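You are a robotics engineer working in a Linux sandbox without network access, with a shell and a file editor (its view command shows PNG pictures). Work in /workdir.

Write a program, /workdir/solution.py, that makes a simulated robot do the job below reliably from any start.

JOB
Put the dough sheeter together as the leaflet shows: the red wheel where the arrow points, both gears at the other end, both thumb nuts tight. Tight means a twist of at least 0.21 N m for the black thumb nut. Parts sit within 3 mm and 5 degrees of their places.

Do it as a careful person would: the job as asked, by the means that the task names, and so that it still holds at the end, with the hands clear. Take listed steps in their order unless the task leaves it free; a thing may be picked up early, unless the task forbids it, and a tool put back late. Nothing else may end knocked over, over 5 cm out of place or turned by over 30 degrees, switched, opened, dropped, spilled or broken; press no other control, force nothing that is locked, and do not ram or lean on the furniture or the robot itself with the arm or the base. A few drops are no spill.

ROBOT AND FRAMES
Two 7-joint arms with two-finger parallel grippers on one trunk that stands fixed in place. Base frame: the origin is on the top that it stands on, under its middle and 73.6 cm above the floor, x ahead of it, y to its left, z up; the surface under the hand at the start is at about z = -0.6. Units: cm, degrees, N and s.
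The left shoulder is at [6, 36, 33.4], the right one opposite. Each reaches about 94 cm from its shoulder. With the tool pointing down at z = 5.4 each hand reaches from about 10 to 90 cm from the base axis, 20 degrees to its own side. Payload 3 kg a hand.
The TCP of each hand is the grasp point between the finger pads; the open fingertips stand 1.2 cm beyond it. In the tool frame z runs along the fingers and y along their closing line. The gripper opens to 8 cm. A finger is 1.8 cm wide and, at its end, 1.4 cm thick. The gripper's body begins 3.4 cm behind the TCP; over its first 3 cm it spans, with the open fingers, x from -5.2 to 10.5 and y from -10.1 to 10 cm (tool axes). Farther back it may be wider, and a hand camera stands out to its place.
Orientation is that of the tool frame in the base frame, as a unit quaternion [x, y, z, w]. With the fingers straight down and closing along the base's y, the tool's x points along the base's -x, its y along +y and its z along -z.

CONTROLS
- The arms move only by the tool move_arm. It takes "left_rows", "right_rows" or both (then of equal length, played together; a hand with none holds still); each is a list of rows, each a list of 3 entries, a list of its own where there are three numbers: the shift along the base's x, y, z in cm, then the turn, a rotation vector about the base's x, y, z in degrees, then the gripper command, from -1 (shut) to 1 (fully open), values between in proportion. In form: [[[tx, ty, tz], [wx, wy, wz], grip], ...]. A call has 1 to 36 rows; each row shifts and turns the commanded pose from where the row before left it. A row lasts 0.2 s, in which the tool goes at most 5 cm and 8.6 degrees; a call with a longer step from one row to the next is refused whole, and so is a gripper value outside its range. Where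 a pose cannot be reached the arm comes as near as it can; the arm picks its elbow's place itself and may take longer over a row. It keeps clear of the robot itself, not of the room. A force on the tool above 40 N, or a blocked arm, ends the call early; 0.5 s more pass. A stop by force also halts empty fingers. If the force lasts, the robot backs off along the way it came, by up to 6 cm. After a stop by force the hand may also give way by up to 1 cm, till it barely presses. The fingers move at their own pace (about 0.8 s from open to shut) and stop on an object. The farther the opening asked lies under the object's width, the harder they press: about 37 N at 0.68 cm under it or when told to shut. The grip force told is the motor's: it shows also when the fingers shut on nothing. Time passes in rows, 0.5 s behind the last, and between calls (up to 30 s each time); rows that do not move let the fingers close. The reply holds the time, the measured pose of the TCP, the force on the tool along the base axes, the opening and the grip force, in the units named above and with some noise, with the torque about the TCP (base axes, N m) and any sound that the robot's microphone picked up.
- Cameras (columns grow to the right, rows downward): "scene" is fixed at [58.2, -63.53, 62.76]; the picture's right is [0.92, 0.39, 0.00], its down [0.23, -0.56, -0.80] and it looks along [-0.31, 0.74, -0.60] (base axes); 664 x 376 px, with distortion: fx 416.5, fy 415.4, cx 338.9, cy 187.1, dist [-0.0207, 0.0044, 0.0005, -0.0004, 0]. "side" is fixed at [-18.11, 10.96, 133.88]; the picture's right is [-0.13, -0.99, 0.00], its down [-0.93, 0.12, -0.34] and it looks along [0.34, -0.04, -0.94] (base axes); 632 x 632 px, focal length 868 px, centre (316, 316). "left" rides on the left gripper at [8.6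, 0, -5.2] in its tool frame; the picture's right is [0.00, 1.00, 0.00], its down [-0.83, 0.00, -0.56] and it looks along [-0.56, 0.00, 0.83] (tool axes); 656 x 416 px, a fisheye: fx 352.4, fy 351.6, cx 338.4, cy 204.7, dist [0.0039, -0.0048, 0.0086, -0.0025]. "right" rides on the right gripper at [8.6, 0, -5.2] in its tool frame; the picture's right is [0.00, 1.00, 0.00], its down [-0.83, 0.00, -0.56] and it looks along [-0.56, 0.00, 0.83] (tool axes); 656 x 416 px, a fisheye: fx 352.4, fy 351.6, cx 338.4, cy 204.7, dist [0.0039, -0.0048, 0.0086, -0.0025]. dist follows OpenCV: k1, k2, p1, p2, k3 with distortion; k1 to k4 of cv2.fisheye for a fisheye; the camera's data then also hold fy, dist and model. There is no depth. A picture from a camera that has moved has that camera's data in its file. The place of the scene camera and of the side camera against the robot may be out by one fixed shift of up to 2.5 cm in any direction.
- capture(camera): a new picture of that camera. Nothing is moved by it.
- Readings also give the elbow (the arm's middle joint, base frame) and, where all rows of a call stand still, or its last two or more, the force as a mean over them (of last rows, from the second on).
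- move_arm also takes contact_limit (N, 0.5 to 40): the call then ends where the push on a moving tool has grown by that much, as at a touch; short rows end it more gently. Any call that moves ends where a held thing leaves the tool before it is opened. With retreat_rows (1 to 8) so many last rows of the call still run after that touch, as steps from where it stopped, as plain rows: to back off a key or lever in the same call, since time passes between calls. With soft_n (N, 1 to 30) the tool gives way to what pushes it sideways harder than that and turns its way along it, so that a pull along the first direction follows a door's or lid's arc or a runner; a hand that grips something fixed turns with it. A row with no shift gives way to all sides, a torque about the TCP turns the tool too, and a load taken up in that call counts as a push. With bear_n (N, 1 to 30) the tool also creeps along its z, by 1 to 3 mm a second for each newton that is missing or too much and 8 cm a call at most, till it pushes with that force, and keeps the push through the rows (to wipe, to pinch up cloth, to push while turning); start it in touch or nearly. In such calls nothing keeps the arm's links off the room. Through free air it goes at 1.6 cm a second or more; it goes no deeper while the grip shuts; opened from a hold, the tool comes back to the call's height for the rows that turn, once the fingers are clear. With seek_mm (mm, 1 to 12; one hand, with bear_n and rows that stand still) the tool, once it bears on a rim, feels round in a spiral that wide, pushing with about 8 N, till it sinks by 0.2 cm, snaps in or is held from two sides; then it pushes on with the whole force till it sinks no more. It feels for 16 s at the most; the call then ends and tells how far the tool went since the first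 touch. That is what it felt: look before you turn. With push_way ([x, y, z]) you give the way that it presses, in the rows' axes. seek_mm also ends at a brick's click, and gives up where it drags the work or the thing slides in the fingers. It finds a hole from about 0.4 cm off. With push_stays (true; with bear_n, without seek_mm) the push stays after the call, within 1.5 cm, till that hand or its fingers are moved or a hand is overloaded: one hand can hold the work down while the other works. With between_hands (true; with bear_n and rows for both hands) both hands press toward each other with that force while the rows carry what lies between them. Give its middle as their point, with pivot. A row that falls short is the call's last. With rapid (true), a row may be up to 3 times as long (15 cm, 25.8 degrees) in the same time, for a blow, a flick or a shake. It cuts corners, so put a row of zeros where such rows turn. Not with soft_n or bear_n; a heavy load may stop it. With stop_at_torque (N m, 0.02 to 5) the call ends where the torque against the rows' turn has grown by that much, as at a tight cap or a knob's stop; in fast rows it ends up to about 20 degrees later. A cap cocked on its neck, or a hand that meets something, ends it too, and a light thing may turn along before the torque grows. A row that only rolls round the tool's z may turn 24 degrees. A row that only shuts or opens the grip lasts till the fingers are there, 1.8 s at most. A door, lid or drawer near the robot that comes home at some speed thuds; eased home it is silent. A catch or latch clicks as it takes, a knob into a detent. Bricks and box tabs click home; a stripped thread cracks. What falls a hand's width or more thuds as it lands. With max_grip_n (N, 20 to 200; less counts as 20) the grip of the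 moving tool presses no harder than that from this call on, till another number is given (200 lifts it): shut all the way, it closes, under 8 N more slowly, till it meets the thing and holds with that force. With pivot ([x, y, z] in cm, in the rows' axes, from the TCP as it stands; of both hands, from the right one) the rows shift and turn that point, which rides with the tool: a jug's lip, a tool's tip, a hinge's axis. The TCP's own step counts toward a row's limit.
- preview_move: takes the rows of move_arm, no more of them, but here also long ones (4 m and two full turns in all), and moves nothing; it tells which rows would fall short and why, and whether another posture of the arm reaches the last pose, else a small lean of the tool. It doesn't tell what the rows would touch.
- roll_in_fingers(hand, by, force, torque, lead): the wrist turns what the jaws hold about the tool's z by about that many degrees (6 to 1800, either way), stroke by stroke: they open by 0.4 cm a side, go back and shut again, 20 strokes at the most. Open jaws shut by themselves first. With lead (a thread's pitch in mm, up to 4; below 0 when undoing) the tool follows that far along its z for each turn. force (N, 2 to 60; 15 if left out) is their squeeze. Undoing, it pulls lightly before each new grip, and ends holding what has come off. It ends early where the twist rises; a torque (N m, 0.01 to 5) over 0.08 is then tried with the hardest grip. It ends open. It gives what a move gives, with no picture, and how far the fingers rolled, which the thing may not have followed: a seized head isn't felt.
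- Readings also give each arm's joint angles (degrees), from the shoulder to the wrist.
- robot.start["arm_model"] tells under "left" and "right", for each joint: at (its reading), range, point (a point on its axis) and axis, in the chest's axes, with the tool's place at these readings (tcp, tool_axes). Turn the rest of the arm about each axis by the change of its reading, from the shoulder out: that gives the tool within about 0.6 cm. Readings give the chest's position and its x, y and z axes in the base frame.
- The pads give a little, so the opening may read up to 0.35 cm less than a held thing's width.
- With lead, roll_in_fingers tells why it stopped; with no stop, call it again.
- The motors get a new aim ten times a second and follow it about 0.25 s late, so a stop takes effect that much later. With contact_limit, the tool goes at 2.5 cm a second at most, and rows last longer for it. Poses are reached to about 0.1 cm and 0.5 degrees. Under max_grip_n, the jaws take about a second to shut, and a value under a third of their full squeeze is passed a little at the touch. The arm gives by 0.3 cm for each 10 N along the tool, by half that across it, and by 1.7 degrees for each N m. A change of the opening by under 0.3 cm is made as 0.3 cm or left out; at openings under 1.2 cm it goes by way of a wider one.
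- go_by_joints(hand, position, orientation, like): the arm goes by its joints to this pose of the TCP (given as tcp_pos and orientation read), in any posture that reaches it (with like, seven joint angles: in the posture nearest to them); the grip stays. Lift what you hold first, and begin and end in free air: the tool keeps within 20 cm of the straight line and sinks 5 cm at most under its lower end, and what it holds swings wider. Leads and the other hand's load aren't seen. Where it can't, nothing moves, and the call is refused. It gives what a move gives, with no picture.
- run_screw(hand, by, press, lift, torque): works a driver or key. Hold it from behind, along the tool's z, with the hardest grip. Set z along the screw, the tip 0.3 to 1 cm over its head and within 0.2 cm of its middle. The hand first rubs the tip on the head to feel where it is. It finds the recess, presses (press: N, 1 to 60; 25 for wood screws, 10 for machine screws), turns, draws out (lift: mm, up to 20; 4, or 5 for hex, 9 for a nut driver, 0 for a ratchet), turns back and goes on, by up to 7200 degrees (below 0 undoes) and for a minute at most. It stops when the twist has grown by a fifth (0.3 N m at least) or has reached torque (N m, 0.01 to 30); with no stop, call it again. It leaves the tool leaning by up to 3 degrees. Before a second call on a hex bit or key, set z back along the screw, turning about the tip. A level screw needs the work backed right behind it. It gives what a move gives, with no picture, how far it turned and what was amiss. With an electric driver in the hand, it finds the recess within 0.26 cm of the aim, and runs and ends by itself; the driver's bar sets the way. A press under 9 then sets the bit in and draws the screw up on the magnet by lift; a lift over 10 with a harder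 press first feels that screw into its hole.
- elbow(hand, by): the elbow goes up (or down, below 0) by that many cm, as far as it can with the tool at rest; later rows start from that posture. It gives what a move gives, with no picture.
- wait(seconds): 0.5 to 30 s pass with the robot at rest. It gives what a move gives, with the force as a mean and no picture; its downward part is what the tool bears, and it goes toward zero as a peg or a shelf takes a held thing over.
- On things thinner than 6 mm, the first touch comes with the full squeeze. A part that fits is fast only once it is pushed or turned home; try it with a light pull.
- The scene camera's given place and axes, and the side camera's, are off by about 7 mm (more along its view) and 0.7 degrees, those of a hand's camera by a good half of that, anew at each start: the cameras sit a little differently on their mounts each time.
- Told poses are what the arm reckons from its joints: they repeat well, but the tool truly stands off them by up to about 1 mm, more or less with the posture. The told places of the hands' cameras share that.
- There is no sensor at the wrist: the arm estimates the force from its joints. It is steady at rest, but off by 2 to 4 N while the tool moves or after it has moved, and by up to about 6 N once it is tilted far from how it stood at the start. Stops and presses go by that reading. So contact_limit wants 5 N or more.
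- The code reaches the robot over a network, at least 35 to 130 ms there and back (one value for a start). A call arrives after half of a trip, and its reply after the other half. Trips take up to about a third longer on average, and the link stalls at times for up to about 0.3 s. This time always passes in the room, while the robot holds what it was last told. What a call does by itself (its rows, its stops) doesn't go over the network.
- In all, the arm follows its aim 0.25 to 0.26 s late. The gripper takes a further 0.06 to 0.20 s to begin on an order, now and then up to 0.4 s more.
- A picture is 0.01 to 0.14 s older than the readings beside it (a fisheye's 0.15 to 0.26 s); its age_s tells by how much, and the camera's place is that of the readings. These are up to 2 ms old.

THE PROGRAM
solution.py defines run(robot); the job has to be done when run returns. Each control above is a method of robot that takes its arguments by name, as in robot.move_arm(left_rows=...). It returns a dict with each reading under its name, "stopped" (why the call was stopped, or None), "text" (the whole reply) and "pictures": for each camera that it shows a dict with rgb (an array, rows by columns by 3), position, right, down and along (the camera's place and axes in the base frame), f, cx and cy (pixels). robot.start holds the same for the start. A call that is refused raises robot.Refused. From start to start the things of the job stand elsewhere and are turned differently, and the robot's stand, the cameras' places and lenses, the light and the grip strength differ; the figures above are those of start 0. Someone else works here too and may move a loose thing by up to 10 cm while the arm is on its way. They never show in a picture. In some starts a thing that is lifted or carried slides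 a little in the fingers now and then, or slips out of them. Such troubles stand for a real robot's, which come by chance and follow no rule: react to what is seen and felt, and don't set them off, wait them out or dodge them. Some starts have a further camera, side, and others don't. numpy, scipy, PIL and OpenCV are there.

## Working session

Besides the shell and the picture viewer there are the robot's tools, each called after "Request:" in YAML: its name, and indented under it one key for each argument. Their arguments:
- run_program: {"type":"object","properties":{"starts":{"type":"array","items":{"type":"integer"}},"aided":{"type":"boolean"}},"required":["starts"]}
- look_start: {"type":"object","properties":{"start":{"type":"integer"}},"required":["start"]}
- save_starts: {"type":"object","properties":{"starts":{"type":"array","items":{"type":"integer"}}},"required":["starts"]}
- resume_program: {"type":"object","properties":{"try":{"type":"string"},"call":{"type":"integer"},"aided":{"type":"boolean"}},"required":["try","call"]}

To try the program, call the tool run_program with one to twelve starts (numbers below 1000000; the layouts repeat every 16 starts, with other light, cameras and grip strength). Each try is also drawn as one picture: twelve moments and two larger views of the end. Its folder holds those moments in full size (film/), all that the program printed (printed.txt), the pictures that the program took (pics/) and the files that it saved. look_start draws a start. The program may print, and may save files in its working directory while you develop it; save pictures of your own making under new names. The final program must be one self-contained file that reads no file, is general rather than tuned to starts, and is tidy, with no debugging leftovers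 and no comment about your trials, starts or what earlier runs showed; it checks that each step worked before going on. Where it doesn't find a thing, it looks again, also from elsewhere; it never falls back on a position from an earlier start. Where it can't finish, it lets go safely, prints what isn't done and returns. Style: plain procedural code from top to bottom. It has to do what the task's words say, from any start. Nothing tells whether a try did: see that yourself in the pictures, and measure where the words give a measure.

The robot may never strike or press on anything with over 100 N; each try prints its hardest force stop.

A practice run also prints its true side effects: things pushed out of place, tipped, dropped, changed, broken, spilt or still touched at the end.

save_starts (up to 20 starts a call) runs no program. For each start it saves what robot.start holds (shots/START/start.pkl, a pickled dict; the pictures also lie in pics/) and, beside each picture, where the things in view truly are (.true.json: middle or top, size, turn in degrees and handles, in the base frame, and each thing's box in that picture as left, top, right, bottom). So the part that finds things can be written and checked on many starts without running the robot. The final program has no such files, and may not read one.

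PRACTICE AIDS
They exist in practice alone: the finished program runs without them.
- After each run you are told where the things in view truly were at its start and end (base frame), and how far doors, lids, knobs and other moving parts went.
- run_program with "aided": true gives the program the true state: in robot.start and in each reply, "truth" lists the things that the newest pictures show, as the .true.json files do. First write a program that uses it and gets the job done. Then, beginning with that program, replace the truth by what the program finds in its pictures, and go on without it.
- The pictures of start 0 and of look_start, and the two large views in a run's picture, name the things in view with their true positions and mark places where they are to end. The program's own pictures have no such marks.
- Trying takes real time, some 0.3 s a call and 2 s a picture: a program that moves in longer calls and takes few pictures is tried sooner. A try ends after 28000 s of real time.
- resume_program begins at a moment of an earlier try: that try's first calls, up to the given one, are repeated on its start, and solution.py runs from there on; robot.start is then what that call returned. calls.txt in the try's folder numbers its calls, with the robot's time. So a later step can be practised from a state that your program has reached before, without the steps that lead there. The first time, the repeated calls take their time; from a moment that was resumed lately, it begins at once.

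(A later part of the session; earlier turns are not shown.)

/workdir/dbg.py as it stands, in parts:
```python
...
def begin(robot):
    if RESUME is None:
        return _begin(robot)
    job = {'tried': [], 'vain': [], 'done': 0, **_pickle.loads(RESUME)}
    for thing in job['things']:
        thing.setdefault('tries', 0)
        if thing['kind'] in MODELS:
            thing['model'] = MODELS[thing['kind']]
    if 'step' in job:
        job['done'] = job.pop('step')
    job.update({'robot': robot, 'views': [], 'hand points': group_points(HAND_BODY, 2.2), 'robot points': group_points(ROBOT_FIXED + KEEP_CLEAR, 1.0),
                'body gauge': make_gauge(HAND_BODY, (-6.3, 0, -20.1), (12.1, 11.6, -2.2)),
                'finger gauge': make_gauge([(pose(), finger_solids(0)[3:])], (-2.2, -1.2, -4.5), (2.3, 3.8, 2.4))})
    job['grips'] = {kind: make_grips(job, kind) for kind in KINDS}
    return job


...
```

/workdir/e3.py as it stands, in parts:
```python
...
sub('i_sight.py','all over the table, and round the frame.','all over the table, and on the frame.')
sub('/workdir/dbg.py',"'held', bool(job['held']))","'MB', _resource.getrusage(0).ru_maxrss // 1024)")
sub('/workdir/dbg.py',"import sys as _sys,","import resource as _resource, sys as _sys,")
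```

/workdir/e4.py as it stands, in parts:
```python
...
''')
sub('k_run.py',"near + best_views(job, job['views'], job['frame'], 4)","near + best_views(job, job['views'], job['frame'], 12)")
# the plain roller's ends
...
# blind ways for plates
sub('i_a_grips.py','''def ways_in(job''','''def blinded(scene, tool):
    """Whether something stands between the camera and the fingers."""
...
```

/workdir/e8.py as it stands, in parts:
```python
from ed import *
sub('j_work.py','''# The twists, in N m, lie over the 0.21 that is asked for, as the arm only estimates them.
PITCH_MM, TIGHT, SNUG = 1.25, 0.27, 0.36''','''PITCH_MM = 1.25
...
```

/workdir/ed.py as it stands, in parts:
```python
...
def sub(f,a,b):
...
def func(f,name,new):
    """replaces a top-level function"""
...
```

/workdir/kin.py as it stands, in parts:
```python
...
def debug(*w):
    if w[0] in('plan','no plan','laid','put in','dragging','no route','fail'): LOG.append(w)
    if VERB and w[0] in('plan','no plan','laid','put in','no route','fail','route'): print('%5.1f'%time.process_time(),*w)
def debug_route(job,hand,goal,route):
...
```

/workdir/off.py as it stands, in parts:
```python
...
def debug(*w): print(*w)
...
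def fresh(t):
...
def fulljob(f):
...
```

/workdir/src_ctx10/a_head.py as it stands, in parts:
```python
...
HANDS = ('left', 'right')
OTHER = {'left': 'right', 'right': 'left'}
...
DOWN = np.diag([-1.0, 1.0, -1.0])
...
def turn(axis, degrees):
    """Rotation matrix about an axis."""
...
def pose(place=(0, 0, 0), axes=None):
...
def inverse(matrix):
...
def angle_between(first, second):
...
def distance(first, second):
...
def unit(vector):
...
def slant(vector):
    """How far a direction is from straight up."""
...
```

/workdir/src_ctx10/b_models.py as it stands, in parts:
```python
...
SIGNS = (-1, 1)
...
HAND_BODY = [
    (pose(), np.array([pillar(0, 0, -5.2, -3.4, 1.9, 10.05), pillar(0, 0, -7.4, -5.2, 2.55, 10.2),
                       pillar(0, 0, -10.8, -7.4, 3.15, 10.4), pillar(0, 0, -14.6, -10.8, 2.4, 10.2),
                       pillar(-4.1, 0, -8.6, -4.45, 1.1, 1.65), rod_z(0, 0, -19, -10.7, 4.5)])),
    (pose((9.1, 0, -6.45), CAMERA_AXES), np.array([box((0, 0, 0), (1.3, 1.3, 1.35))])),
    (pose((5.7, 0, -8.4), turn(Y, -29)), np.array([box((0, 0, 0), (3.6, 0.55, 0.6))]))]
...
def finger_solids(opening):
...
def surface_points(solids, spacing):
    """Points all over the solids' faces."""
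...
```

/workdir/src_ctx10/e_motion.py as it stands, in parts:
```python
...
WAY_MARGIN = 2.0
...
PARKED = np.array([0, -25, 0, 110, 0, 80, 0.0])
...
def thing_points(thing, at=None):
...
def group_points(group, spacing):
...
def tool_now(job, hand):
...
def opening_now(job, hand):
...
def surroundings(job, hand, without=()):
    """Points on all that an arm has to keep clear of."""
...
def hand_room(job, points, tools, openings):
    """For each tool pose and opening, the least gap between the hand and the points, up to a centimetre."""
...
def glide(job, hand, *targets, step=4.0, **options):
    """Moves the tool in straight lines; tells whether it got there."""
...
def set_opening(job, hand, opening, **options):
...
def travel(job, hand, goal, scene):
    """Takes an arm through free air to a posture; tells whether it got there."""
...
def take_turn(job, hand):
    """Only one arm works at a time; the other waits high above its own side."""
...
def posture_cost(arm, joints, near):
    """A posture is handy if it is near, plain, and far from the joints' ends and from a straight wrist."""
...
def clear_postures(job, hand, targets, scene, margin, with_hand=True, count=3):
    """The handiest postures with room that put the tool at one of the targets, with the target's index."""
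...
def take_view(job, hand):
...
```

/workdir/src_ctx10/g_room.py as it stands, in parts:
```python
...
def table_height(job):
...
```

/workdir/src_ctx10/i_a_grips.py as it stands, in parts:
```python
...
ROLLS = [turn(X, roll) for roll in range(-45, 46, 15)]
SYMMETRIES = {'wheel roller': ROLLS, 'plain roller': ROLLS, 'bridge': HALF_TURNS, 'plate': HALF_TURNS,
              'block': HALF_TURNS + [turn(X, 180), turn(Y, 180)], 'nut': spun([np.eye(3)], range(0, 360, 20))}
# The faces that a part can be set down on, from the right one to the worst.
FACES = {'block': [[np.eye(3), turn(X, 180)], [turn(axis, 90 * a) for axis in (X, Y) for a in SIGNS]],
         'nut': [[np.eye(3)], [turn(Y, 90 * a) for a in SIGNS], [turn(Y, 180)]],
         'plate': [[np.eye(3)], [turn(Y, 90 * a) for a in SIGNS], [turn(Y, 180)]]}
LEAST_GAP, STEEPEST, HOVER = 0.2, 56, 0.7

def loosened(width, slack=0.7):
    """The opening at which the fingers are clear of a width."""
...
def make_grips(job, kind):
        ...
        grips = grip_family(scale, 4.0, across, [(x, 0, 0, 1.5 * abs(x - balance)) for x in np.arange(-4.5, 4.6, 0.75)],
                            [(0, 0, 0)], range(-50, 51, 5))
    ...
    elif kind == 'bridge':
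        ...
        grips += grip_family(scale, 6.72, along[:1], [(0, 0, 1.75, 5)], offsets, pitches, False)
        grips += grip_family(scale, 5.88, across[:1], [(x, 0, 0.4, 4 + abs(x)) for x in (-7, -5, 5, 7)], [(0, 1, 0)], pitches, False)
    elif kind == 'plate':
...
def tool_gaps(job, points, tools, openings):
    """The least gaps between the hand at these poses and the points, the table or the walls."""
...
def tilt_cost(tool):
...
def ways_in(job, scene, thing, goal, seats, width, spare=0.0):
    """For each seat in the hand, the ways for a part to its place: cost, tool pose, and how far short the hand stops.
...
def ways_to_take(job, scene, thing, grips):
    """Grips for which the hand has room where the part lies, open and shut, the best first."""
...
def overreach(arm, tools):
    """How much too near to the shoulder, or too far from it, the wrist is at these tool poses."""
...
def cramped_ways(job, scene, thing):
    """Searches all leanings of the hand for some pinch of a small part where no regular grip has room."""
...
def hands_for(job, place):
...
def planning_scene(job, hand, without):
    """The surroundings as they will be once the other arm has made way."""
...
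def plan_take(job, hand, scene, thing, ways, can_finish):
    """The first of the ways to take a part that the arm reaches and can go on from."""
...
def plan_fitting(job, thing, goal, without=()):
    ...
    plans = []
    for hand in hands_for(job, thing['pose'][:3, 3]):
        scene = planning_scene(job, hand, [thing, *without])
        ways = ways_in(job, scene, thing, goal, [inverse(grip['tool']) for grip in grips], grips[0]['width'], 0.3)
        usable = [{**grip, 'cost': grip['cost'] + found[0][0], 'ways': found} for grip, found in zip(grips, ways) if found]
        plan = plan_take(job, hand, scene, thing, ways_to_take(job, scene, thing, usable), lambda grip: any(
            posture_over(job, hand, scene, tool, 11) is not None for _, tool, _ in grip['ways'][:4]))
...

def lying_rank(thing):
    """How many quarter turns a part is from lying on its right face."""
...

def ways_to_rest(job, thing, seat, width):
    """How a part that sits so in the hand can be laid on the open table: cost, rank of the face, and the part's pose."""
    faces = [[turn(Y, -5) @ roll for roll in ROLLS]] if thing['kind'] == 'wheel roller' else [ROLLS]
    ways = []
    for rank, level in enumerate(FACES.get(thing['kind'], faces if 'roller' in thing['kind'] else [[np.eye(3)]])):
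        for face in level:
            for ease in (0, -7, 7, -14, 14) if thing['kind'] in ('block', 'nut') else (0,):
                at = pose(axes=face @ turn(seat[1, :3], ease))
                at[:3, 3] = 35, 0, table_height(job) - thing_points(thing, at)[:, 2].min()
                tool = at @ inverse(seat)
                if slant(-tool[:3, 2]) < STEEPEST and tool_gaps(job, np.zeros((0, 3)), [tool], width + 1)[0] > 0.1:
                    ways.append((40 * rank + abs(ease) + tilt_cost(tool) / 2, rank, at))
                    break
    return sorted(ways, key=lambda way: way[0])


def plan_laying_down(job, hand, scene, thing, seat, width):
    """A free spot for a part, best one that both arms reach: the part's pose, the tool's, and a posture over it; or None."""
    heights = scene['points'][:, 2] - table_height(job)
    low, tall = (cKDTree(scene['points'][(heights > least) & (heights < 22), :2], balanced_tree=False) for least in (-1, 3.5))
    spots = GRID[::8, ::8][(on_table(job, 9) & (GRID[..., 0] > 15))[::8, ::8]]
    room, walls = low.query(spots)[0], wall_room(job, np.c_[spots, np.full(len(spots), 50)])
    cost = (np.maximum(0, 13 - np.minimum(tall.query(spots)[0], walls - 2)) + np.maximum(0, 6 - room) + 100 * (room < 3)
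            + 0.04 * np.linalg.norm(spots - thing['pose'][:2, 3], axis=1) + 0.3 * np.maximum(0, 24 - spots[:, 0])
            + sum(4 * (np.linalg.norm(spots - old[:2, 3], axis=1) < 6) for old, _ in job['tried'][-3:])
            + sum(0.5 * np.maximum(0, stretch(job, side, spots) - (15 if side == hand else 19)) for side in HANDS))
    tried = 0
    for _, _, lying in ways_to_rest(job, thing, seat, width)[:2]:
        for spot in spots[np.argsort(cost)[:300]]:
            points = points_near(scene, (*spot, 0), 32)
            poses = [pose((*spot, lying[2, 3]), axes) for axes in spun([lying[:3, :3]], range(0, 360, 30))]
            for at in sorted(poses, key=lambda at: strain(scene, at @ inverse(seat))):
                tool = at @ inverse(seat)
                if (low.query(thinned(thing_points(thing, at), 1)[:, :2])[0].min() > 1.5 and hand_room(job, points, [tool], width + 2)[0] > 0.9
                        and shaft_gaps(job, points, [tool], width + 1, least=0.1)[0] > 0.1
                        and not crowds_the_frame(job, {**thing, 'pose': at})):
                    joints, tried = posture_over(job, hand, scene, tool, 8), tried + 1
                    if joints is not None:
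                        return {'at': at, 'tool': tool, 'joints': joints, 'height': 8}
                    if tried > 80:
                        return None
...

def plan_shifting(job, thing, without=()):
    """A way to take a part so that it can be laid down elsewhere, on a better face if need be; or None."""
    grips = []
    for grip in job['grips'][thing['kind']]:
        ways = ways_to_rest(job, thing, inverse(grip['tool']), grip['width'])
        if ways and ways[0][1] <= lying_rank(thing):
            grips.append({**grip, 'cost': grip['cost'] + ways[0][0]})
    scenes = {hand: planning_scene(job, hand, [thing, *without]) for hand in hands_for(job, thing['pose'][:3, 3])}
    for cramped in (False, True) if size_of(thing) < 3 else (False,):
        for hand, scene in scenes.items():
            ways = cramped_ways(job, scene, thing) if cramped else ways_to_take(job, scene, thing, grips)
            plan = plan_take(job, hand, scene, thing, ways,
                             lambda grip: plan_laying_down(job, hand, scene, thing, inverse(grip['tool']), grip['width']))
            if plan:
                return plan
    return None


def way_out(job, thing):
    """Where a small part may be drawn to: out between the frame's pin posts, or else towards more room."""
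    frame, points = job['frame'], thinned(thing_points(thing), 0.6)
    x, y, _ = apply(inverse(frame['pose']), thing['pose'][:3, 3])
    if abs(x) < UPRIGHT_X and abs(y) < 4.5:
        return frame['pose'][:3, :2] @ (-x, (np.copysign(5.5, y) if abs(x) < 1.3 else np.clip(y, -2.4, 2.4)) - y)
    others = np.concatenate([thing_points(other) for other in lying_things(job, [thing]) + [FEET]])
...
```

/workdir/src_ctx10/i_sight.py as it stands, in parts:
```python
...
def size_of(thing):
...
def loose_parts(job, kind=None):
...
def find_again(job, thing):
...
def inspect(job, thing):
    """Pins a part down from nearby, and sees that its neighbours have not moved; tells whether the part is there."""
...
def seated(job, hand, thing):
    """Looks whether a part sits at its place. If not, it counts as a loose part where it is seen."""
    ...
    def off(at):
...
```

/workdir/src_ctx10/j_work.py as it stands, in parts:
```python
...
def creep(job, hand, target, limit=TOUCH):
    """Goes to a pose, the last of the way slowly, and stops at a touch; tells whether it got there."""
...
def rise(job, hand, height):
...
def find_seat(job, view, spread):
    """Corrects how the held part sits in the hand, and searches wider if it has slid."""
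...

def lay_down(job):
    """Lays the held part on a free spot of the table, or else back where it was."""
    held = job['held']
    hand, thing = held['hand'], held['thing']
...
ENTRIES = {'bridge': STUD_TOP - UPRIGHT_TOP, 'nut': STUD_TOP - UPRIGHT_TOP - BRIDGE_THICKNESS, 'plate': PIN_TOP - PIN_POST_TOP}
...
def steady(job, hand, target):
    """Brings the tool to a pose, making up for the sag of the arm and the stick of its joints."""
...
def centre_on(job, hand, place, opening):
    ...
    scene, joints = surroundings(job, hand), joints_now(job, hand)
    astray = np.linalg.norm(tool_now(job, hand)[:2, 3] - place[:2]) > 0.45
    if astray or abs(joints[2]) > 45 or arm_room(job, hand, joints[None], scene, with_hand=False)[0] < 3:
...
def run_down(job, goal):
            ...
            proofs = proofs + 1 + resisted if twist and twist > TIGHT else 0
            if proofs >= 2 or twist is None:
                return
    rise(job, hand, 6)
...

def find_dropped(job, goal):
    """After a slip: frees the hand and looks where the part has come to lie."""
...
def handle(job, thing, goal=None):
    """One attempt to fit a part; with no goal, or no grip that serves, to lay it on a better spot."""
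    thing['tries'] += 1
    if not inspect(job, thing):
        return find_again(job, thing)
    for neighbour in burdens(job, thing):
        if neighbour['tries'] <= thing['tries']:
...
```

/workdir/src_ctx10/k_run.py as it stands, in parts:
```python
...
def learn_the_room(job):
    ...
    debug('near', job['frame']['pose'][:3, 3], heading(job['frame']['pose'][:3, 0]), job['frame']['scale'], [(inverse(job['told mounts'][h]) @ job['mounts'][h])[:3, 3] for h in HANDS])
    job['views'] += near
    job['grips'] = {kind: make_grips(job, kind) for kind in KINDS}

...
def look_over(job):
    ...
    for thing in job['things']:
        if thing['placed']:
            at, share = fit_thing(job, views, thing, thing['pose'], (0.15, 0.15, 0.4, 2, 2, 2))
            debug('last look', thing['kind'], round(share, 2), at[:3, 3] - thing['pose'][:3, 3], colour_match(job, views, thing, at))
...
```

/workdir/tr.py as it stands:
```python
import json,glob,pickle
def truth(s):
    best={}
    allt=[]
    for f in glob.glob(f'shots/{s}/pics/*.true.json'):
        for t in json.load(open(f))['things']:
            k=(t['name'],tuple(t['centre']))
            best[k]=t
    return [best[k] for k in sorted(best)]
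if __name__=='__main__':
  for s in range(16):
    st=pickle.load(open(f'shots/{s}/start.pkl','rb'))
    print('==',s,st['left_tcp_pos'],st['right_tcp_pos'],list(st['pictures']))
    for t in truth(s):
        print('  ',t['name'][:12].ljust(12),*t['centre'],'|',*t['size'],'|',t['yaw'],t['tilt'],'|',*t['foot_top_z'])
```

```bash
cd /workdir && cat > e9.py <<'E'
from ed import *
sub('i_a_grips.py',"""FACES = {'block': [[np.eye(3), turn(X, 180)], [turn(axis, 90 * a) for axis in (X, Y) for a in SIGNS]],
         'nut': [[np.eye(3)], [turn(Y, 90 * a) for a in SIGNS], [turn(Y, 180)]],
         'plate': [[np.eye(3)], [turn(Y, 90 * a) for a in SIGNS], [turn(Y, 180)]]}""",
"""FACES = {'block': [[np.eye(3), turn(X, 180)], [turn(axis, 90 * a) for axis in (X, Y) for a in SIGNS]],
         'nut': [[np.eye(3)], [turn(Y, 180)]], 'plate': [[np.eye(3)], [turn(Y, 180)]], 'bridge': [[np.eye(3)], [turn(Y, 180)]],
         'plain roller': [ROLLS], 'wheel roller': [[turn(Y, -5) @ roll for roll in ROLLS]]}""")
sub('i_a_grips.py',"# The faces that a part can be set down on, from the right one to the worst.","# The attitudes that a part can be set down in: the right ones, then the wrong ones.")
sub('i_a_grips.py',"""[(x, 0, 0.4, 4 + abs(x)) for x in (-7, -5, 5, 7)], [(0, 1, 0)], pitches, False)""",
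"""[(x, 0, 0.4, 4 + abs(x)) for x in (-7, -5, 0, 5, 7)], [(0, 1, 0)], around, False)""")
func('i_a_grips.py','lying_rank','''
def lies_right(thing):
    """Whether a part lies on the face that it is fitted on, more or less."""
    return max(face[2] @ thing['pose'][2, :3] for face in FACES[thing['kind']][0]) > 0.7
''')
func('i_a_grips.py','ways_to_rest','''
def ways_to_rest(job, thing, seat, width):
    """How a part that sits so in the hand can be laid on the open table: cost, whether on a wrong face, and its pose."""
    ways = []
    for wrong, faces in enumerate(FACES[thing['kind']]):
        for face in faces:
            for ease in (0, -7, 7, -14, 14) if thing['kind'] in ('block', 'nut') else (0,):
                at = pose(axes=face @ turn(seat[1, :3], ease))
                at[:3, 3] = 35, 0, table_height(job) - thing_points(thing, at)[:, 2].min()
                tool = at @ inverse(seat)
                if slant(-tool[:3, 2]) < STEEPEST and tool_gaps(job, np.zeros((0, 3)), [tool], width + 1)[0] > 0.1:
                    ways.append((40 * wrong + abs(ease) + tilt_cost(tool) / 2, wrong, at))
                    break
    return sorted(ways, key=lambda way: way[0])


def resting_cost(job, thing, seat, width):
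    """What it costs to lay a part that sits so in the hand on its right face, or None if that can't be done."""
    return next((cost for cost, wrong, _ in ways_to_rest(job, thing, seat, width) if not wrong), None)


def ways_to_pass(job, thing, seat, width):
    """Grips by which the other hand can take a part over and lay it right: its tool in the holder's axes, and the width."""
    points = np.concatenate([group_points(HAND_BODY, 0.8), thing_points(thing, seat)]
                            + [surface_points(finger_solids(opening), 0.3) for opening in (width, loosened(width, 1.2))])
    ways = []
    for grip in job['grips'][thing['kind']]:
        cost = resting_cost(job, thing, inverse(grip['tool']), grip['width'])
        if cost is not None:
            tools = np.array([seat @ pose(axes=symmetry) @ grip['tool'] for symmetry in SYMMETRIES[thing['kind']]])
            gaps = np.min([hand_room(job, points, tools @ pose(-back * Z), loosened(grip['width'], slack))
                           for back, slack in ((0, 0.9), (0, 1.6), (1, 1.6), (2, 1.6), (4, 1.6))], 0)
            ways += [(grip['cost'] + cost + 3 / gap + 5 * tool[2, 2], tool, grip['width'])
                     for tool, gap in zip(tools, gaps) if gap > 0.3]
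    return [way[1:] for way in sorted(ways, key=lambda way: way[0])]


def plan_meeting(job, giver, taking):
    """Postures of the giving and of the taking arm in which their hands face each other in the open air, or None."""
    taker, line, plans = OTHER[giver], unit(Z - taking[:3, 2]), []
    scenes = {hand: planning_scene(job, hand, []) for hand in HANDS}
    across = unit(job['arms'][taker]['point'][0] - job['arms'][giver]['point'][0])
    facing = Rotation.align_vectors([across], [line])[0].as_matrix()
    for place in MEETING_PLACES:
        for roll in range(0, 360, 30):
            tool = pose(place, turn(across, roll) @ facing)
            found = [clear_postures(job, hand, [target], scenes[hand], WAY_MARGIN, count=1)
                     for hand, target in ((giver, tool), (taker, tool @ taking @ pose(-STAND_OFF * Z)))]
            if all(found):
                plans.append([options[0][0] for options in found])
    return min(plans, default=None, key=lambda plan: sum(
        posture_cost(job['arms'][hand], joints, PARKED) for hand, joints in zip((giver, taker), plan)))
''')
sub('i_a_grips.py',"LEAST_GAP, STEEPEST, HOVER = 0.2, 56, 0.7","LEAST_GAP, STEEPEST, HOVER, STAND_OFF = 0.2, 56, 0.7, 8\nMEETING_PLACES = [(42, 0, 32), (48, 0, 38), (38, 0, 40)]")
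func('i_a_grips.py','plan_shifting','''
def plan_shifting(job, thing, without=()):
    """A way to take a part so that this hand or the other can lay it down elsewhere on its right face, or None."""
    grips = []
    for grip in job['grips'][thing['kind']]:
        cost = resting_cost(job, thing, inverse(grip['tool']), grip['width'])
        if cost is not None or not lies_right(thing):
            grips.append({**grip, 'cost': grip['cost'] + (40 if cost is None else cost)})
    scenes = {hand: planning_scene(job, hand, [thing, *without]) for hand in hands_for(job, thing['pose'][:3, 3])}

    def can_finish(grip):
        hold = thing, inverse(grip['tool']), grip['width']
        if resting_cost(job, *hold) is None and not cramped:
            return ways_to_pass(job, *hold)
        return plan_laying_down(job, hand, scene, *hold)

    for cramped in (False, True) if size_of(thing) < 3 else (False,):
        for hand, scene in scenes.items():
            ways = cramped_ways(job, scene, thing) if cramped else ways_to_take(job, scene, thing, grips)
            plan = plan_take(job, hand, scene, thing, ways, can_finish)
            if plan:
                return plan
    return None
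''')
sub('i_a_grips.py',"""    for hand in hands_for(job, thing['pose'][:3, 3]):
        scene = planning_scene(job, hand, [thing, *without])
        ways = ways_in(""","""    for hand in hands_for(job, thing['pose'][:3, 3]):
        if thing['kind'] == 'nut' and overreach(job['arms'][hand], pose(goal[:3, 3], DOWN)[None])[0] > 0:
            continue
        scene = planning_scene(job, hand, [thing, *without])
        ways = ways_in(""")
sub('j_work.py','''def lay_down(job):''','''def hand_over(job):
    """Turns the held part over by passing it to the other hand, if a way is found."""
    held = job['held']
    giver, taker, thing = held['hand'], OTHER[held['hand']], held['thing']
    for taking, width in ways_to_pass(job, thing, held['seat'], held['opening'])[:4]:
        meeting = plan_meeting(job, giver, taking)
        if meeting and travel(job, giver, meeting[0], surroundings(job, giver)):
            break
    else:
        return
    debug('meeting', meeting, taking[:3, 3], taking[:3, 2], width)
    grip = inverse(held['seat']) @ taking
    set_opening(job, taker, loosened(width, 1.6))
    if travel(job, taker, meeting[1], surroundings(job, taker)):
        find_seat(job, take_view(job, giver), (0.1, 0.1, 0.1, 1, 2, 1))
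        tool = thing['pose'] @ grip
        steady(job, taker, tool @ pose(-3 * Z))
        debug('facing', take_view(job, taker)['name'], (inverse(tool_now(job, taker)) @ tool)[:3, 3])
        if creep(job, taker, tool):
            set_opening(job, taker, 0)
        debug('passing', opening_now(job, taker), (inverse(tool_now(job, taker)) @ tool)[:3, 3], job['reply'][taker + '_wrist_force'], take_view(job, taker)['name'])
        if abs(opening_now(job, taker) - width) < 0.5:
            held.update(hand=taker, seat=inverse(grip), opening=opening_now(job, taker), share=0.45, origin=None)
        free = OTHER[held['hand']]
        set_opening(job, free, loosened(max(opening_now(job, free), width * (free == taker)), 1.2))
        glide(job, free, job['aim'][free] @ pose(-STAND_OFF * Z), step=0.5, contact_limit=15)
    take_turn(job, held['hand'])
    find_seat(job, take_view(job, held['hand']), (0.3, 0.3, 0.3, 4, 4, 4))


def lay_down(job):''')
sub('j_work.py',"""            else:
                lay_down(job)
    except""","""            else:
                if resting_cost(job, thing, job['held']['seat'], job['held']['opening']) is None:
                    hand_over(job)
                lay_down(job)
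    except""")
sub('j_work.py',"place[:2]) > 0.45","place[:2]) > 0.28")
func('j_work.py','find_dropped','''
def sits_after_all(job, hand, thing, goal):
    """Whether a part that was last seen at its place, or over it, proves to sit there. A nut has to be tight, too."""
    if goal is None or np.linalg.norm(thing['pose'][:2, 3] - goal[:2, 3]) > 1 or not thing.get('tight', thing['kind'] != 'nut'):
        return False
    thing['pose'] = min((goal @ pose(axes=symmetry) for symmetry in SYMMETRIES[thing['kind']]),
                        key=lambda at: angle_between(at, thing['pose']))
    return seated(job, hand, thing)


def find_dropped(job, goal):
    """After a slip: frees the hand and looks where the part has come to lie."""
    held, job['held'] = job['held'], None
    hand, thing = held['hand'], held['thing']
    print('The', thing['kind'], 'slipped out of the fingers; looking for it.')
    set_opening(job, hand, loosened(held['opening']))
    rise(job, hand, max(2, 24 + table_height(job) - job['aim'][hand][2, 3]))
    if not sits_after_all(job, hand, thing, goal):
        find_again(job, thing)
''')
sub('j_work.py',"""    thing['tries'] += 1
    if not inspect(""","""    thing['tries'] += 1
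    if sits_after_all(job, hands_for(job, thing['pose'][:3, 3])[0], thing, goal):
        return
    if not inspect(""")
sub('j_work.py',"""            if proofs >= 2 or twist is None:
                return""","""            thing['tight'] = proofs >= 2
            if thing['tight'] or twist is None:
                return""")
sub('k_run.py',"""    \"\"\"A last look at the whole machine; a part that has left its place counts as loose again.\"\"\"""","""    \"\"\"A last look at the parts that the bridge doesn't lock in; one that has left its place counts as loose again.\"\"\"""")
sub('k_run.py',"        if thing['placed']:\n","        if thing['placed'] and thing['kind'] in ENTRIES:\n")
E
python3 e9.py && grep -n "lying_rank" src/*.py; ./build.sh; cat off.py | head -60
```

```text
built 2655
"""Offline helpers: exec all of src, load saved views."""
import glob,os,sys,time,pickle
exec(''.join(open(f).read() for f in sorted(glob.glob('/workdir/src/*.py'))))
np.set_printoptions(precision=2,suppress=True,linewidth=200)
from tr import truth
def debug(*w): print(*w)
def keep_view(job,view,p): view['name']='x'
def load_view(f):
    small,hand,mount,opening,clock,joints=pickle.load(open(f,'rb')); p=dict(small); p['rgb']=cv2.imdecode(p['rgb'],1)
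    v=make_view(p,hand,mount,opening); v['name']=os.path.basename(f)[:-4]; v['told']=mount; v['joints']=joints; v['clock']=clock; return v
def load_run(d): return [load_view(f) for f in sorted(glob.glob(d+'/v*.pkl'))]
def survey(s): return load_run('/workdir/runs/%03d_start%d'%(7 if s<12 else 8,s))
def offjob(views):
    m={v['hand']:v['told'] for v in views}
    return {'views':views,'mounts':dict(m),'told mounts':m,'things':[],'held':None}
def bgr(rgb,gamma=0.8): return (255*(np.clip(rgb[:,:,::-1],0,255)/255.)**gamma).astype(np.uint8)
def grid(ims,cols,out,scale=1):
    ims=[i if i.ndim==3 else cv2.cvtColor(i,cv2.COLOR_GRAY2BGR) for i in ims]
    while len(ims)%cols: ims.append(ims[0]*0)
    M=np.vstack([np.hstack(ims[k:k+cols]) for k in range(0,len(ims),cols)])
    if scale!=1: M=cv2.resize(M,None,fx=scale,fy=scale,interpolation=cv2.INTER_AREA if scale<1 else cv2.INTER_CUBIC)
    cv2.imwrite(out,M)
def label(im,t):
    im=np.ascontiguousarray(im); cv2.putText(im,str(t),(3,14),0,0.5,(0,255,255),1); return im
def overlay(job,view,things,sc=1,crop=None,colour=(255,0,255),focus=0):
    im=cv2.resize(bgr(view['rgb'],0.7),None,fx=sc,fy=sc,interpolation=cv2.INTER_CUBIC); back=inverse(camera_of(job,view))
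    for t in things:
        e=visible_edges(view,t['model'],back@t['pose'],t['scale'],[])
        for p in e['pixels']: cv2.circle(im,tuple(np.round((p+0.5)*sc-0.5).astype(int)),1 if sc>1.5 else 0,colour,-1)
    if crop:
        c=project(view['lens'],apply(back,things[focus]['pose'][:3,3]))*sc
        im=cv2.getRectSubPix(im,crop,tuple(map(float,np.round(np.clip(c,-500,4000)))))
    return label(im,view.get('name',''))
def roomjob(s):
    V=survey(s); job=offjob(V); job.update(pickle.load(open('/workdir/rooms.pkl','rb'))[s]); return job
def mosaic(job,V,h,things,cell=0.125,box=(0,70,-55,65)):
    G=np.stack(np.meshgrid(np.arange(box[0],box[1],cell),np.arange(box[2],box[3],cell),indexing='ij'),-1)
    cells=np.dstack([G,np.full(G.shape[:2],h)]); tot=0; W=1e-9
    for v in V:
        p=apply(inverse(camera_of(job,v)),cells); span=np.linalg.norm(p,axis=-1); px=project(v['lens'],p)
        w=sample(clear_pixels(job,v,things),px)*((camera_of(job,v)[2,3]-h)/span)**12*(40/span)**2
        im=sample(v['rgb'],px).astype(np.float32); tot=tot+im*w[...,None]; W=W+w
    return (tot/W[...,None])[::-1,::-1]
NAMES={'wheel roller':'wheel roller','plain roller':'plain roller','bridge':'green bridge','plate':'white feed plate','block':'brass block','nut':'black thumb nut'}
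def centre_of(t):
    p=model_points(t['model']); c=(p.min(0)+p.max(0))/2
    if t['kind']=='wheel roller': c[0]=(12.3-9.55)/2
    return apply(t['pose'],c*t['scale'])
def versus(t,T):
    c=centre_of(t); m=min([x for x in T if x['name']==NAMES[t['kind']]],key=lambda x:np.linalg.norm(c-x['centre']))
    per={'wheel roller':360,'plain roller':360}.get(t['kind'],180)
    dy=(heading(t['pose'][:3,0])-m['yaw']+per/2)%per-per/2
    tilt=np.degrees(np.arccos(np.clip(t['pose'][2,2],-1,1))) if 'roller' not in t['kind'] else np.degrees(np.arcsin(t['pose'][2,0]))
    return c-m['centre'],(0 if t['kind']=='nut' else dy),tilt,m['tilt']
def fresh(t):
    if t['kind'] in MODELS: t['model']=MODELS[t['kind']]
    elif t['model']['solids'].shape[1]==8: t['model']=model(np.c_[t['model']['solids'],np.zeros(len(t['model']['solids']))],t['model']['spacing'])
def fulljob(f):
    job=pickle.load(open(f,'rb'))
    for t in job['things']: fresh(t)
```

```bash
cd /workdir && python3 - <<'E'
from ed import *
sub('j_work.py',"    if sits_after_all(job, hands_for(job, thing['pose'][:3, 3])[0], thing, goal):","    if goal is not None and distance(thing['pose'], goal) < 2 and sits_after_all(job, hands_for(job, goal[:3, 3])[0], thing, goal):")
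sub('/workdir/kin.py',"'no route','fail','route')","'no route','fail','route','meeting','passing')")
E
./build.sh; export OMP_NUM_THREADS=1; timeout 500 python3 kin.py -v runs/031_start38/c18.pkl runs/031_start20/c14.pkl runs/031_start42/c13.pkl
```

```text
built 2655
  4.7 plan nut right shift 43.0 tilt 3 [ 0.11  0.   -0.54] 5.0 7.5 0
  6.8 meeting [array([ 23.85,  -5.43,   0.  , 137.89, 102.74,  69.58,  51.03]), array([ 10.14, -10.71,   0.  , 142.91,  93.02,  79.58, -26.89])] [0.17 0.01 1.48] [-0.17  0.   -0.99] 2.994256304573574
  6.8 passing 2.994256304573574 [-0. -0.  0.] 0 x
  7.0 laid [ 48.   -25.    -0.08] [-0.   0.  -0.3]
  7.4 plan nut right exact 4.8 tilt 0 [0.   0.   0.86] 5.0 7.5 0
  7.6 put in nut height 4.5 entry 1.36 short 0 tilt 0 [ 49.62   1.84   0.   138.38  -0.11  39.79   5.38]
  9.8 plan plate right exact 11.4 tilt 10 [5.67 2.04 2.56] 1.7 9.0 0
 10.3 put in plate height 12.0 entry 0.69 short 0 tilt 11 [ 68.25  10.44   0.   125.87 -15.33  41.41  85.28]
 11.1 plan plate left exact 10.1 tilt 10 [5.67 2.04 2.56] 2.5 7.5 0
 11.4 put in plate height 12.0 entry 0.69 short 0 tilt 9 [  39.81    6.47    0.    128.7     6.86   52.74 -150.76]
runs/031_start38/c18.pkl OK 8s plans 4 noroute 0 [] laid [(48, -25)]
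 40.2 plan nut left shift -1.2 tilt 38 [ 0.18  0.17 -1.55] 6.0 7.5 0
 42.1 meeting [array([ 19.62,   3.05,   0.  , 127.46,  86.24,  84.98, -58.49]), array([   6.51,    3.42,    0.  ,  125.37,   77.86,   95.2 , -134.69])] [-1.3   0.04  1.89] [ 0.62 -0.   -0.78] 2.807450960628406
 42.1 passing 2.552228146025824 [-0. -0. -0.] 0 x
 42.2 laid [ 46.   -21.     0.12] [-0.  -0.  -0.3]
 42.8 plan nut right exact 6.8 tilt 0 [0.   0.   1.15] 4.8 7.5 0
 42.9 put in nut height 4.5 entry 1.28 short 0 tilt 0 [ 40.05  -7.4    0.   150.36   0.59  36.84  44.91]
 44.2 plan plate left exact 7.0 tilt 9 [ 5.32 -0.16  2.46] 2.5 7.5 0
 44.6 put in plate height 10.5 entry 0.65 short 0 tilt 10 [ 61.97   2.59   0.   140.14 -15.82  33.77  79.58]
 45.6 plan plate right exact 7.2 tilt 11 [ 5.32 -0.16  2.46] 2.5 7.5 0
 46.0 put in plate height 12.0 entry 0.65 short 0 tilt 10 [  27.28   12.31   20.    122.13    3.     54.24 -139.41]
runs/031_start20/c14.pkl OK 32s plans 4 noroute 0 [] laid [(46, -21)]
 51.3 plan nut left shift 2.9 tilt 0 [0.   0.   0.86] 5.0 7.5 0
 58.5 laid [22.   -9.    0.01] [-0.   0.  -0.3]
 59.7 plan nut left shift 6.6 tilt 14 [-0.34  0.    1.05] 5.0 7.5 0
 61.4 laid [ 54.   -21.     0.01] [-0.   0.  -0.3]
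 62.1 plan nut right exact 5.3 tilt 0 [0.   0.   0.86] 5.0 7.5 0
 62.3 put in nut height 4.5 entry 1.38 short 0 tilt 0 [ 66.4   25.51   0.   103.56  -0.3   50.87  40.52]
 63.0 plan nut right exact 5.3 tilt 0 [0.   0.   0.86] 5.0 7.5 0
 63.2 put in nut height 4.5 entry 1.38 short 0 tilt 0 [  56.3     7.2     0.    130.9    -0.05   41.9  -109.29]
 65.0 plan plate right exact 11.6 tilt 20 [5.74 1.26 2.54] 2.5 15.0 0
 65.1 put in plate height 12.0 entry 0.7 short 0 tilt 20 [ 74.34  18.63   0.   114.52 -27.37  46.1  -82.31]
 66.7 plan plate left exact 8.0 tilt 10 [ 5.74 -2.06  2.58] 2.5 7.5 0
 67.2 put in plate height 12.0 entry 0.7 short 0 tilt 10 [  21.73  -10.14    0.    148.02    3.14   51.82 -164.68]
runs/031_start42/c13.pkl OK 18s plans 6 noroute 0 [] laid [(22, -9), (54, -21)]
```

```bash
cd /workdir && export OMP_NUM_THREADS=1; timeout 500 python3 kin.py -v runs/031_start20/c15.pkl | head -4; cat src/g_room.py | sed -n 1,137p
```

```text
 20.5 plan nut right shift -1.4 tilt 0 [-0.22  0.24 -1.33] 7.1 7.5 0
 22.4 meeting [array([ 64.04,  -5.64, -40.  , 138.68, 105.34,  70.09, -47.32]), array([  8.09,  -8.43,   0.  , 143.82,  96.02,  83.87,  41.98])] [-0.35 -0.03  2.26] [-0.02 -0.01 -1.  ] 2.807450960628406
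 22.4 passing 2.552228146025824 [ 0. -0.  0.] 0 x
 22.9 laid [18.   -5.    0.12] [-0.   0.  -0.3]


# ---------------------------------------------------------------- the frame and the room

def find_frame(job):
    """Finds the frame in the first pictures; tells whether its edges fit."""
    views, best = job['views'], (0, None, None, None)
    green = from_above(job, views, ['green'], 0.4, [])
    (_, place, yaw), = map_peaks(green, [('green', 0, 9.5, 8, 0.5)], range(-180, 0, 6), 1, 10)
    frame = job['frame'] = make_thing('frame', pose((*place, -0.4), turn(Z, yaw)), 1.0)
    job['things'] = [frame]
    near = best_views(job, views, frame, 12)
    poses = [frame['pose'] @ pose(axes=turn(Z, quarter + off)) for quarter in (0, 90) for off in range(-9, 10, 3)]
    for scale in (0.94, 1.0, 1.06, 0.88, 1.12):
        frame['scale'], job['mounts'] = scale, dict(job['told mounts'])
        frame['pose'], = best_poses(job, near[:6], frame, poses, (2, 2, 0.75), 1)
        share = calibrate(job, near, (12, 8, 5, 4, 3, 2))
        if share > best[0]:
            best = share, frame['pose'], frame['scale'], job['mounts']
        if share > 0.48:
            break
    _, frame['pose'], frame['scale'], job['mounts'] = best
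    return best[0] > 0.36


def table_height(job):
    return job['frame']['pose'][2, 3]


def on_table(job, margin):
    """Which cells of the maps lie within the walls."""
    return (job['bounds'][1:, 3] - GRID @ job['bounds'][1:, :2].T).min(-1) > margin


def find_walls(job, wood):
    """Takes each edge of the table, but the robot's own, for a wall."""
    bounds = [[0, 0, -1, -table_height(job)]]
    for bearing, nearest in ((0, 62), (90, 40), (-90, 40)):
        best = 0, None, None
        for angle in bearing + np.arange(-15, 15.1, 0.5):
            normal = turn(Z, angle)[:, 0]
            offsets = np.maximum(GRID @ normal[:2], 0).ravel()
            profile = np.bincount((offsets / CELL).astype(int), wood.ravel())
            step = np.convolve(profile, np.r_[-np.ones(6), np.ones(6)], 'same')
            step[:int(nearest / CELL)] = step[-20:] = 0
            if step.max() > best[0]:
                best = step.max(), normal, step.argmax() * CELL
        bounds.append([*best[1], max(best[2], 36 * abs(best[1][1]) + 15)])
    job['bounds'] = np.array(bounds)


def find_leaflet(job, wood):
    """The leaflet hides the wood behind the frame and leans away from the robot."""
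    bare = (1 - wood) * on_table(job, 1) * (GRID[..., 0] > job['frame']['pose'][0, 3] + 8)
    best = 0, None
    patches = [('bare', 4, 4, 20.5, 0.4), ('wood', -2, 1.5, 20.5, 0)]
    for _, place, yaw in map_peaks({'bare': bare, 'wood': wood}, patches, range(-30, 31, 3), 4, 3):
        for scale in (0.96, 1.0, 1.04):
            poses = [pose((*place, table_height(job)), turn(Z, yaw + off - 90) @ turn(X, LEAFLET_LEAN))
                     @ pose((0, 15.3 * scale, 0)) for off in range(-6, 7, 2)]
            sheet = make_thing('leaflet', poses[3], scale, SHEET)
            views = best_views(job, job['views'], sheet, 6)
            at, share = fit_thing(job, views, sheet, best_poses(job, views, sheet, poses, (3, 4, 0), 1)[0],
                                  (1, 1, 1, 0.1, 0.1, 2), (8, 5, 3))
            if share > best[0]:
                best = share, make_thing('leaflet', at, scale, LEAFLET)
        if best[0] > 0.5:
            break
    job['things'].append(best[1])
    return best[0]


def footprint(thing, margin):
    """Which cells of the maps lie under a thing's bounding box."""
    points = thing_points(thing, pose(axes=turn(Z, -heading(thing['pose'][:3, 0])) @ thing['pose'][:3, :3]))[:, :2]
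    local = (GRID - thing['pose'][:2, 3]) @ turn(Z, heading(thing['pose'][:3, 0]))[:2, :2]
    return ((local > points.min(0) - margin) & (local < points.max(0) + margin)).all(-1)


def stripe_map(job):
    """Where the table bears the boldly striped wood of the parts board and the roller rest."""
    grain = from_above(job, job['views'], ['grain'], table_height(job) + 1, job['things'])['grain']
    across, down = cv2.Sobel(grain, -1, 1, 0), cv2.Sobel(grain, -1, 0, 1)
    xx, yy, xy = (cv2.GaussianBlur(square, (0, 0), 1.5) for square in (across * across, down * down, across * down))
    bold = np.sqrt(np.hypot(xx - yy, 2 * xy))
    usual = np.median(bold[on_table(job, 2) & (bold > 0.002)])
    return cv2.medianBlur(ramp(bold, 1.3 * usual, 2.6 * usual).astype(np.float32), 5)


def striped_patch(job, stripes, region):
    """The pose and half sizes of the largest striped rectangle in a region."""
    (_, place, _), = map_peaks({'stripes': stripes}, [('stripes', 0, 8, 8, 0)], [0], 1, 1, region)
    steps, best = np.arange(-20, 20, CELL), (-np.inf, None, None)
    spots = np.stack(np.meshgrid(steps, steps, indexing='ij'), -1)
    for yaw in np.arange(0, 90, 1.5):
        cells = (place + spots @ turn(Z, yaw)[:2, :2].T - GRID[0, 0]) / CELL
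        local, spans = sample(stripes * region, cells[..., ::-1]) - 0.36, [slice(50, 110)] * 2
        for axis in (0, 1, 0, 1):
            sums = np.r_[0, np.cumsum((local[:, spans[1]] if axis == 0 else local[spans[0]].T).sum(1))]
            first, last = np.indices((len(sums),) * 2)
            gain = np.where(np.abs((last - first) * CELL - 20) < 6, sums[last] - sums[first], -np.inf)
            spans[axis] = slice(*np.unravel_index(gain.argmax(), gain.shape))
        low, high = (steps[0] + CELL * (np.array(ends) - 0.5) for ends in zip(*[(span.start, span.stop) for span in spans]))
        at = pose((*place, table_height(job)), turn(Z, yaw)) @ pose((*(low + high) / 2, 0))
        best = max(best, (gain.max(), at, (high - low) / 2 - 0.4), key=lambda trial: trial[0])
    return best[1:]


def find_stands(job):
    """Finds the roller rest by its forks, under a roller or in a striped patch; the other patch is the board."""
    stripes = stripe_map(job)
    filled, region, seeds = stripes.copy(), on_table(job, 0) & ~footprint(job['frame'], 0), []
    for thing in job['things']:
        if thing['kind'] in KINDS and thing_points(thing)[:, 2].min() > table_height(job) + 0.6:
            filled[footprint(thing, 0.5) & (stripes < 0.6)] = 0.6
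            if 'roller' in thing['kind']:
                under = pose((*thing['pose'][:2, 3], table_height(job)), turn(Z, heading(thing['pose'][:3, 0])))
                seeds += [under @ pose((0, a * 4.56, 0)) for a in SIGNS]
    at, half = striped_patch(job, filled, region)
    seeds += [at, striped_patch(job, filled, region & ~footprint(make_thing('board', at, 1.0, parts_board(*half)), 1))[0]]
    rest, fits = make_thing('rest', at, job['frame']['scale']), []
    for rest['pose'] in seeds:
        views = best_views(job, job['views'], rest, 6)
        poses = [rest['pose'] @ pose(axes=turn(Z, quarter + off)) for quarter in (0, 90) for off in range(-9, 10, 3)]
        guess, = best_poses(job, views[:4], rest, poses, (3, 3, 0), 1)
        fits.append(fit_thing(job, views, rest, guess, (1, 1, 0.1, 0.1, 0.1, 3)))
    rest['pose'] = max(fits, key=lambda fit: fit[1])[0]
    at, half = striped_patch(job, filled, region & ~footprint(rest, 1))
    boards = [make_thing('board', at @ pose(axes=turn(Z, 90 * quarter)), 1.0,
                         parts_board(*np.maximum(np.roll(half, quarter) + (0.6, -0.1), 10))) for quarter in range(4)]

    def stripes_on_rails(board):
        points = thing_points(board)
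        cells = (points[points[:, 2] > table_height(job) + 1.5, :2] - GRID[0, 0]) / CELL
        return sample(stripes, cells[None, :, ::-1]).mean()

    job['things'] += [rest, min(boards, key=stripes_on_rails)]
```

```bash
cd /workdir && export OMP_NUM_THREADS=1; cat > t57.py <<'E'
exec(open('/workdir/off.py').read())
job=fulljob('runs/031_start20/c15.pkl')
t=loose_parts(job,'nut')[0]; print(t['pose'],table_height(job),t['scale'],job['bounds'][0])
for g in job['grips']['nut']: print(g['tool'][:3,3],round(slant(-g['tool'][:3,2])),g['exact'],resting_cost(job,t,inverse(g['tool']),g['width']))
E
python3 t57.py
```

```text
[[ -0.87  -0.5    0.    46.  ]
 [ -0.5    0.87   0.   -21.  ]
 [ -0.     0.    -1.     0.09]
 [  0.     0.     0.     1.  ]] -0.6166119262177714 0.9816262100099322 [ 0.    0.   -1.    0.31]
[0.   0.   0.85] 0 True 0.0
[0.   0.   1.15] 0 True 0.0
[-0.   0.  -0.2] 180 False None
[-0.05  0.   -0.2 ] 170 False None
[-0.1   0.   -0.18] 160 False None
[-0.15  0.   -0.16] 150 False None
[-0.19  0.   -0.13] 140 False None
[-0.23  0.   -0.09] 130 False None
[-0.26  0.   -0.05] 120 False None
[-0.28  0.   -0.  ] 110 False None
[-0.3   0.    0.05] 100 False None
[-0.3  0.   0.1] 90 False None
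[-0.3   0.    0.15] 80 False None
[-0.28  0.    0.2 ] 70 False None
[-0.26  0.    0.25] 60 False None
[-0.23  0.    0.29] 50 False None
[-0.19  0.    0.33] 40 False None
[-0.15  0.    0.36] 30 False None
[-0.1   0.    0.38] 20 False None
[-0.05  0.    0.39] 10 False None
[0.  0.  0.4] 0 False None
[0.05 0.   0.39] 10 False None
[0.1  0.   0.38] 20 False None
[0.15 0.   0.36] 30 False None
[0.19 0.   0.33] 40 False None
[0.23 0.   0.29] 50 False None
[0.26 0.   0.25] 60 False None
[0.28 0.   0.2 ] 70 False None
[0.3  0.   0.15] 80 False None
[0.3 0.  0.1] 90 False None
[0.3  0.   0.05] 100 False None
[ 0.28  0.   -0.  ] 110 False None
[ 0.26  0.   -0.05] 120 False None
[ 0.23  0.   -0.09] 130 False None
[ 0.19  0.   -0.13] 140 False None
[ 0.15  0.   -0.16] 150 False None
[ 0.1   0.   -0.18] 160 False None
[ 0.05  0.   -0.2 ] 170 False None
[-0.    0.   -0.55] 180 False None
[-0.11  0.   -0.54] 170 False None
[-0.22  0.   -0.51] 160 False None
[-0.32  0.   -0.46] 150 False None
[-0.42  0.   -0.4 ] 140 False None
[-0.5   0.   -0.32] 130 False None
[-0.56  0.   -0.23] 120 False None
[-0.61  0.   -0.12] 110 False None
[-0.64  0.   -0.01] 100 False None
[-0.65  0.    0.1 ] 90 False None
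[-0.64  0.    0.21] 80 False None
[-0.61  0.    0.32] 70 False None
[-0.56  0.    0.42] 60 False None
[-0.5   0.    0.52] 50 False None
[-0.42  0.    0.6 ] 40 False None
[-0.32  0.    0.66] 30 False None
[-0.22  0.    0.71] 20 False 14.091836734693876
[-0.11  0.    0.74] 10 False 7.02295918367347
[0.   0.   0.75] 0 False None
[0.11 0.   0.74] 10 False 7.02295918367347
[0.22 0.   0.71] 20 False 14.091836734693876
[0.32 0.   0.66] 30 False None
[0.42 0.   0.6 ] 40 False None
[0.5  0.   0.52] 50 False None
[0.56 0.   0.42] 60 False None
[0.61 0.   0.32] 70 False None
[0.64 0.   0.21] 80 False None
[0.65 0.   0.1 ] 90 False None
[ 0.64  0.   -0.01] 100 False None
[ 0.61  0.   -0.12] 110 False None
[ 0.56  0.   -0.23] 120 False None
[ 0.5   0.   -0.32] 130 False None
[ 0.42  0.   -0.4 ] 140 False None
[ 0.32  0.   -0.46] 150 False None
[ 0.22  0.   -0.51] 160 False None
[ 0.11  0.   -0.54] 170 False None
[-0.   0.  -0.9] 180 False None
[-0.17  0.   -0.89] 170 False None
[-0.34  0.   -0.84] 160 False None
[-0.5   0.   -0.77] 150 False None
[-0.64  0.   -0.67] 140 False None
[-0.77  0.   -0.54] 130 False None
[-0.87  0.   -0.4 ] 120 False None
[-0.94  0.   -0.24] 110 False None
[-0.98  0.   -0.08] 100 False None
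[-1.   0.   0.1] 90 False None
[-0.98  0.    0.27] 80 False None
[-0.94  0.    0.44] 70 False None
[-0.87  0.    0.6 ] 60 False None
[-0.77  0.    0.74] 50 False None
[-0.64  0.    0.86] 40 False 15.724489795918368
[-0.5   0.    0.96] 30 False 8.349489795918366
[-0.34  0.    1.04] 20 False 1.0204081632653055
[-0.17  0.    1.08] 10 False 0.2551020408163272
[0.  0.  1.1] 0 False 0.0
[0.17 0.   1.08] 10 False 0.2551020408163272
[0.34 0.   1.04] 20 False 1.0204081632653055
[0.5  0.   0.96] 30 False 8.349489795918366
[0.64 0.   0.86] 40 False 15.724489795918368
[0.77 0.   0.74] 50 False 17.306122448979593
[0.87 0.   0.6 ] 60 False None
[0.94 0.   0.44] 70 False None
[0.98 0.   0.27] 80 False None
[1.  0.  0.1] 90 False None
[ 0.98  0.   -0.08] 100 False None
[ 0.94  0.   -0.24] 110 False None
[ 0.87  0.   -0.4 ] 120 False None
[ 0.77  0.   -0.54] 130 False None
[ 0.64  0.   -0.67] 140 False None
[ 0.5   0.   -0.77] 150 False None
[ 0.34  0.   -0.84] 160 False None
[ 0.17  0.   -0.89] 170 False None
```

```bash
cd /workdir && python3 - <<'E'
from ed import *
sub('k_run.py',"    job['views'] += near\n","    job['bounds'][0, 3] = -table_height(job)\n    job['views'] += near\n")
sub('/workdir/off.py',"    for t in job['things']: fresh(t)\n","    for t in job['things']: fresh(t)\n    job['bounds'][0,3]=-table_height(job)\n")
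sub('/workdir/dbg.py',"    if 'step' in job:","    job['bounds'][0, 3] = -table_height(job)\n    if 'step' in job:")
E
export OMP_NUM_THREADS=1; timeout 500 python3 kin.py -v runs/031_start20/c15.pkl | head -4;  python3 rs.py 031_start38 17
```

```text
  4.4 plan nut right shift 44.9 tilt 0 [-0.   0.  -0.9] 4.8 7.5 0
  6.4 meeting [array([ 23.21,  -4.39,   0.  , 138.75, 106.52,  72.99,  43.85]), array([  9.55,  -8.95,   0.  , 144.03,  96.61,  82.65, -54.46])] [ 0.01 -0.02  1.4 ] [-0.02  0.01 -1.  ] 2.807450960628406
  6.4 passing 2.807450960628406 [-0. -0.  0.] 0 x
  6.8 laid [18.   -5.    0.12] [-0.   0.  -0.3]
built 2661
try 031_start38 call 634 clock 1333.2 1333.2
```

Request:
resume_program:
  try: "031_start38"
  call: 634

```text
start 38: the program ran to its end; ended at 1848 s after 216 calls; force stops 0; side effects: none; picture: runs/032_start38/film.png
truly, at the start (base frame, cm): wheel roller middle [11.9, -12.0, 2.3], turned 85.0 degrees; plain roller middle [34.5, -17.2, 4.3], turned -96.0 degrees; brass block middle [17.3, 9.5, 0.3], turned 107.0 degrees; brass block middle [26.1, 50.3, 0.3], turned 43.0 degrees; brass block middle [33.6, 50.5, 0.3], turned 88.0 degrees; brass block middle [23.5, 38.8, 0.3], turned -156.0 degrees; green bridge middle [46.4, 24.4, 2.1], turned 65.0 degrees; white feed plate middle [67.1, 35.2, 0.4], turned 77.0 degrees; white feed plate middle [44.5, -5.7, 0.4], turned 33.0 degrees; black thumb nut middle [36.4, 43.3, 0.9], turned -114.0 degrees; black thumb nut middle [33.9, 31.9, 0.9], turned -179.0 degrees; leaflet middle [64.0, 6.3, 11.7], turned -96.0 degrees; sheeter parts board middle [37.5, 32.8, 0.0], turned -92.0 degrees; roller rest middle [29.6, -17.4, 1.8], turned -96.0 degrees
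truly, at the end (base frame, cm): wheel roller middle [36.1, 7.6, 4.9], turned -96.0 degrees; plain roller middle [36.4, 9.8, 9.3], turned -96.0 degrees; brass block middle [37.1, 16.6, 7.1], turned 84.0 degrees; brass block middle [37.0, 16.6, 11.5], turned 84.0 degrees; brass block middle [35.5, 1.5, 7.1], turned 84.0 degrees; brass block middle [35.5, 1.5, 11.5], turned -96.0 degrees; green bridge middle [36.3, 9.0, 14.3], turned 84.0 degrees; white feed plate middle [42.7, 8.4, 7.6], turned -96.0 degrees; white feed plate middle [30.0, 9.7, 7.6], turned -96.0 degrees; black thumb nut middle [37.7, 1.3, 14.4], turned -92.0 degrees; black thumb nut middle [34.9, 16.8, 14.4], turned -9.0 degrees
The plate slipped out of the fingers; looking for it.
The dough sheeter is put together.
```

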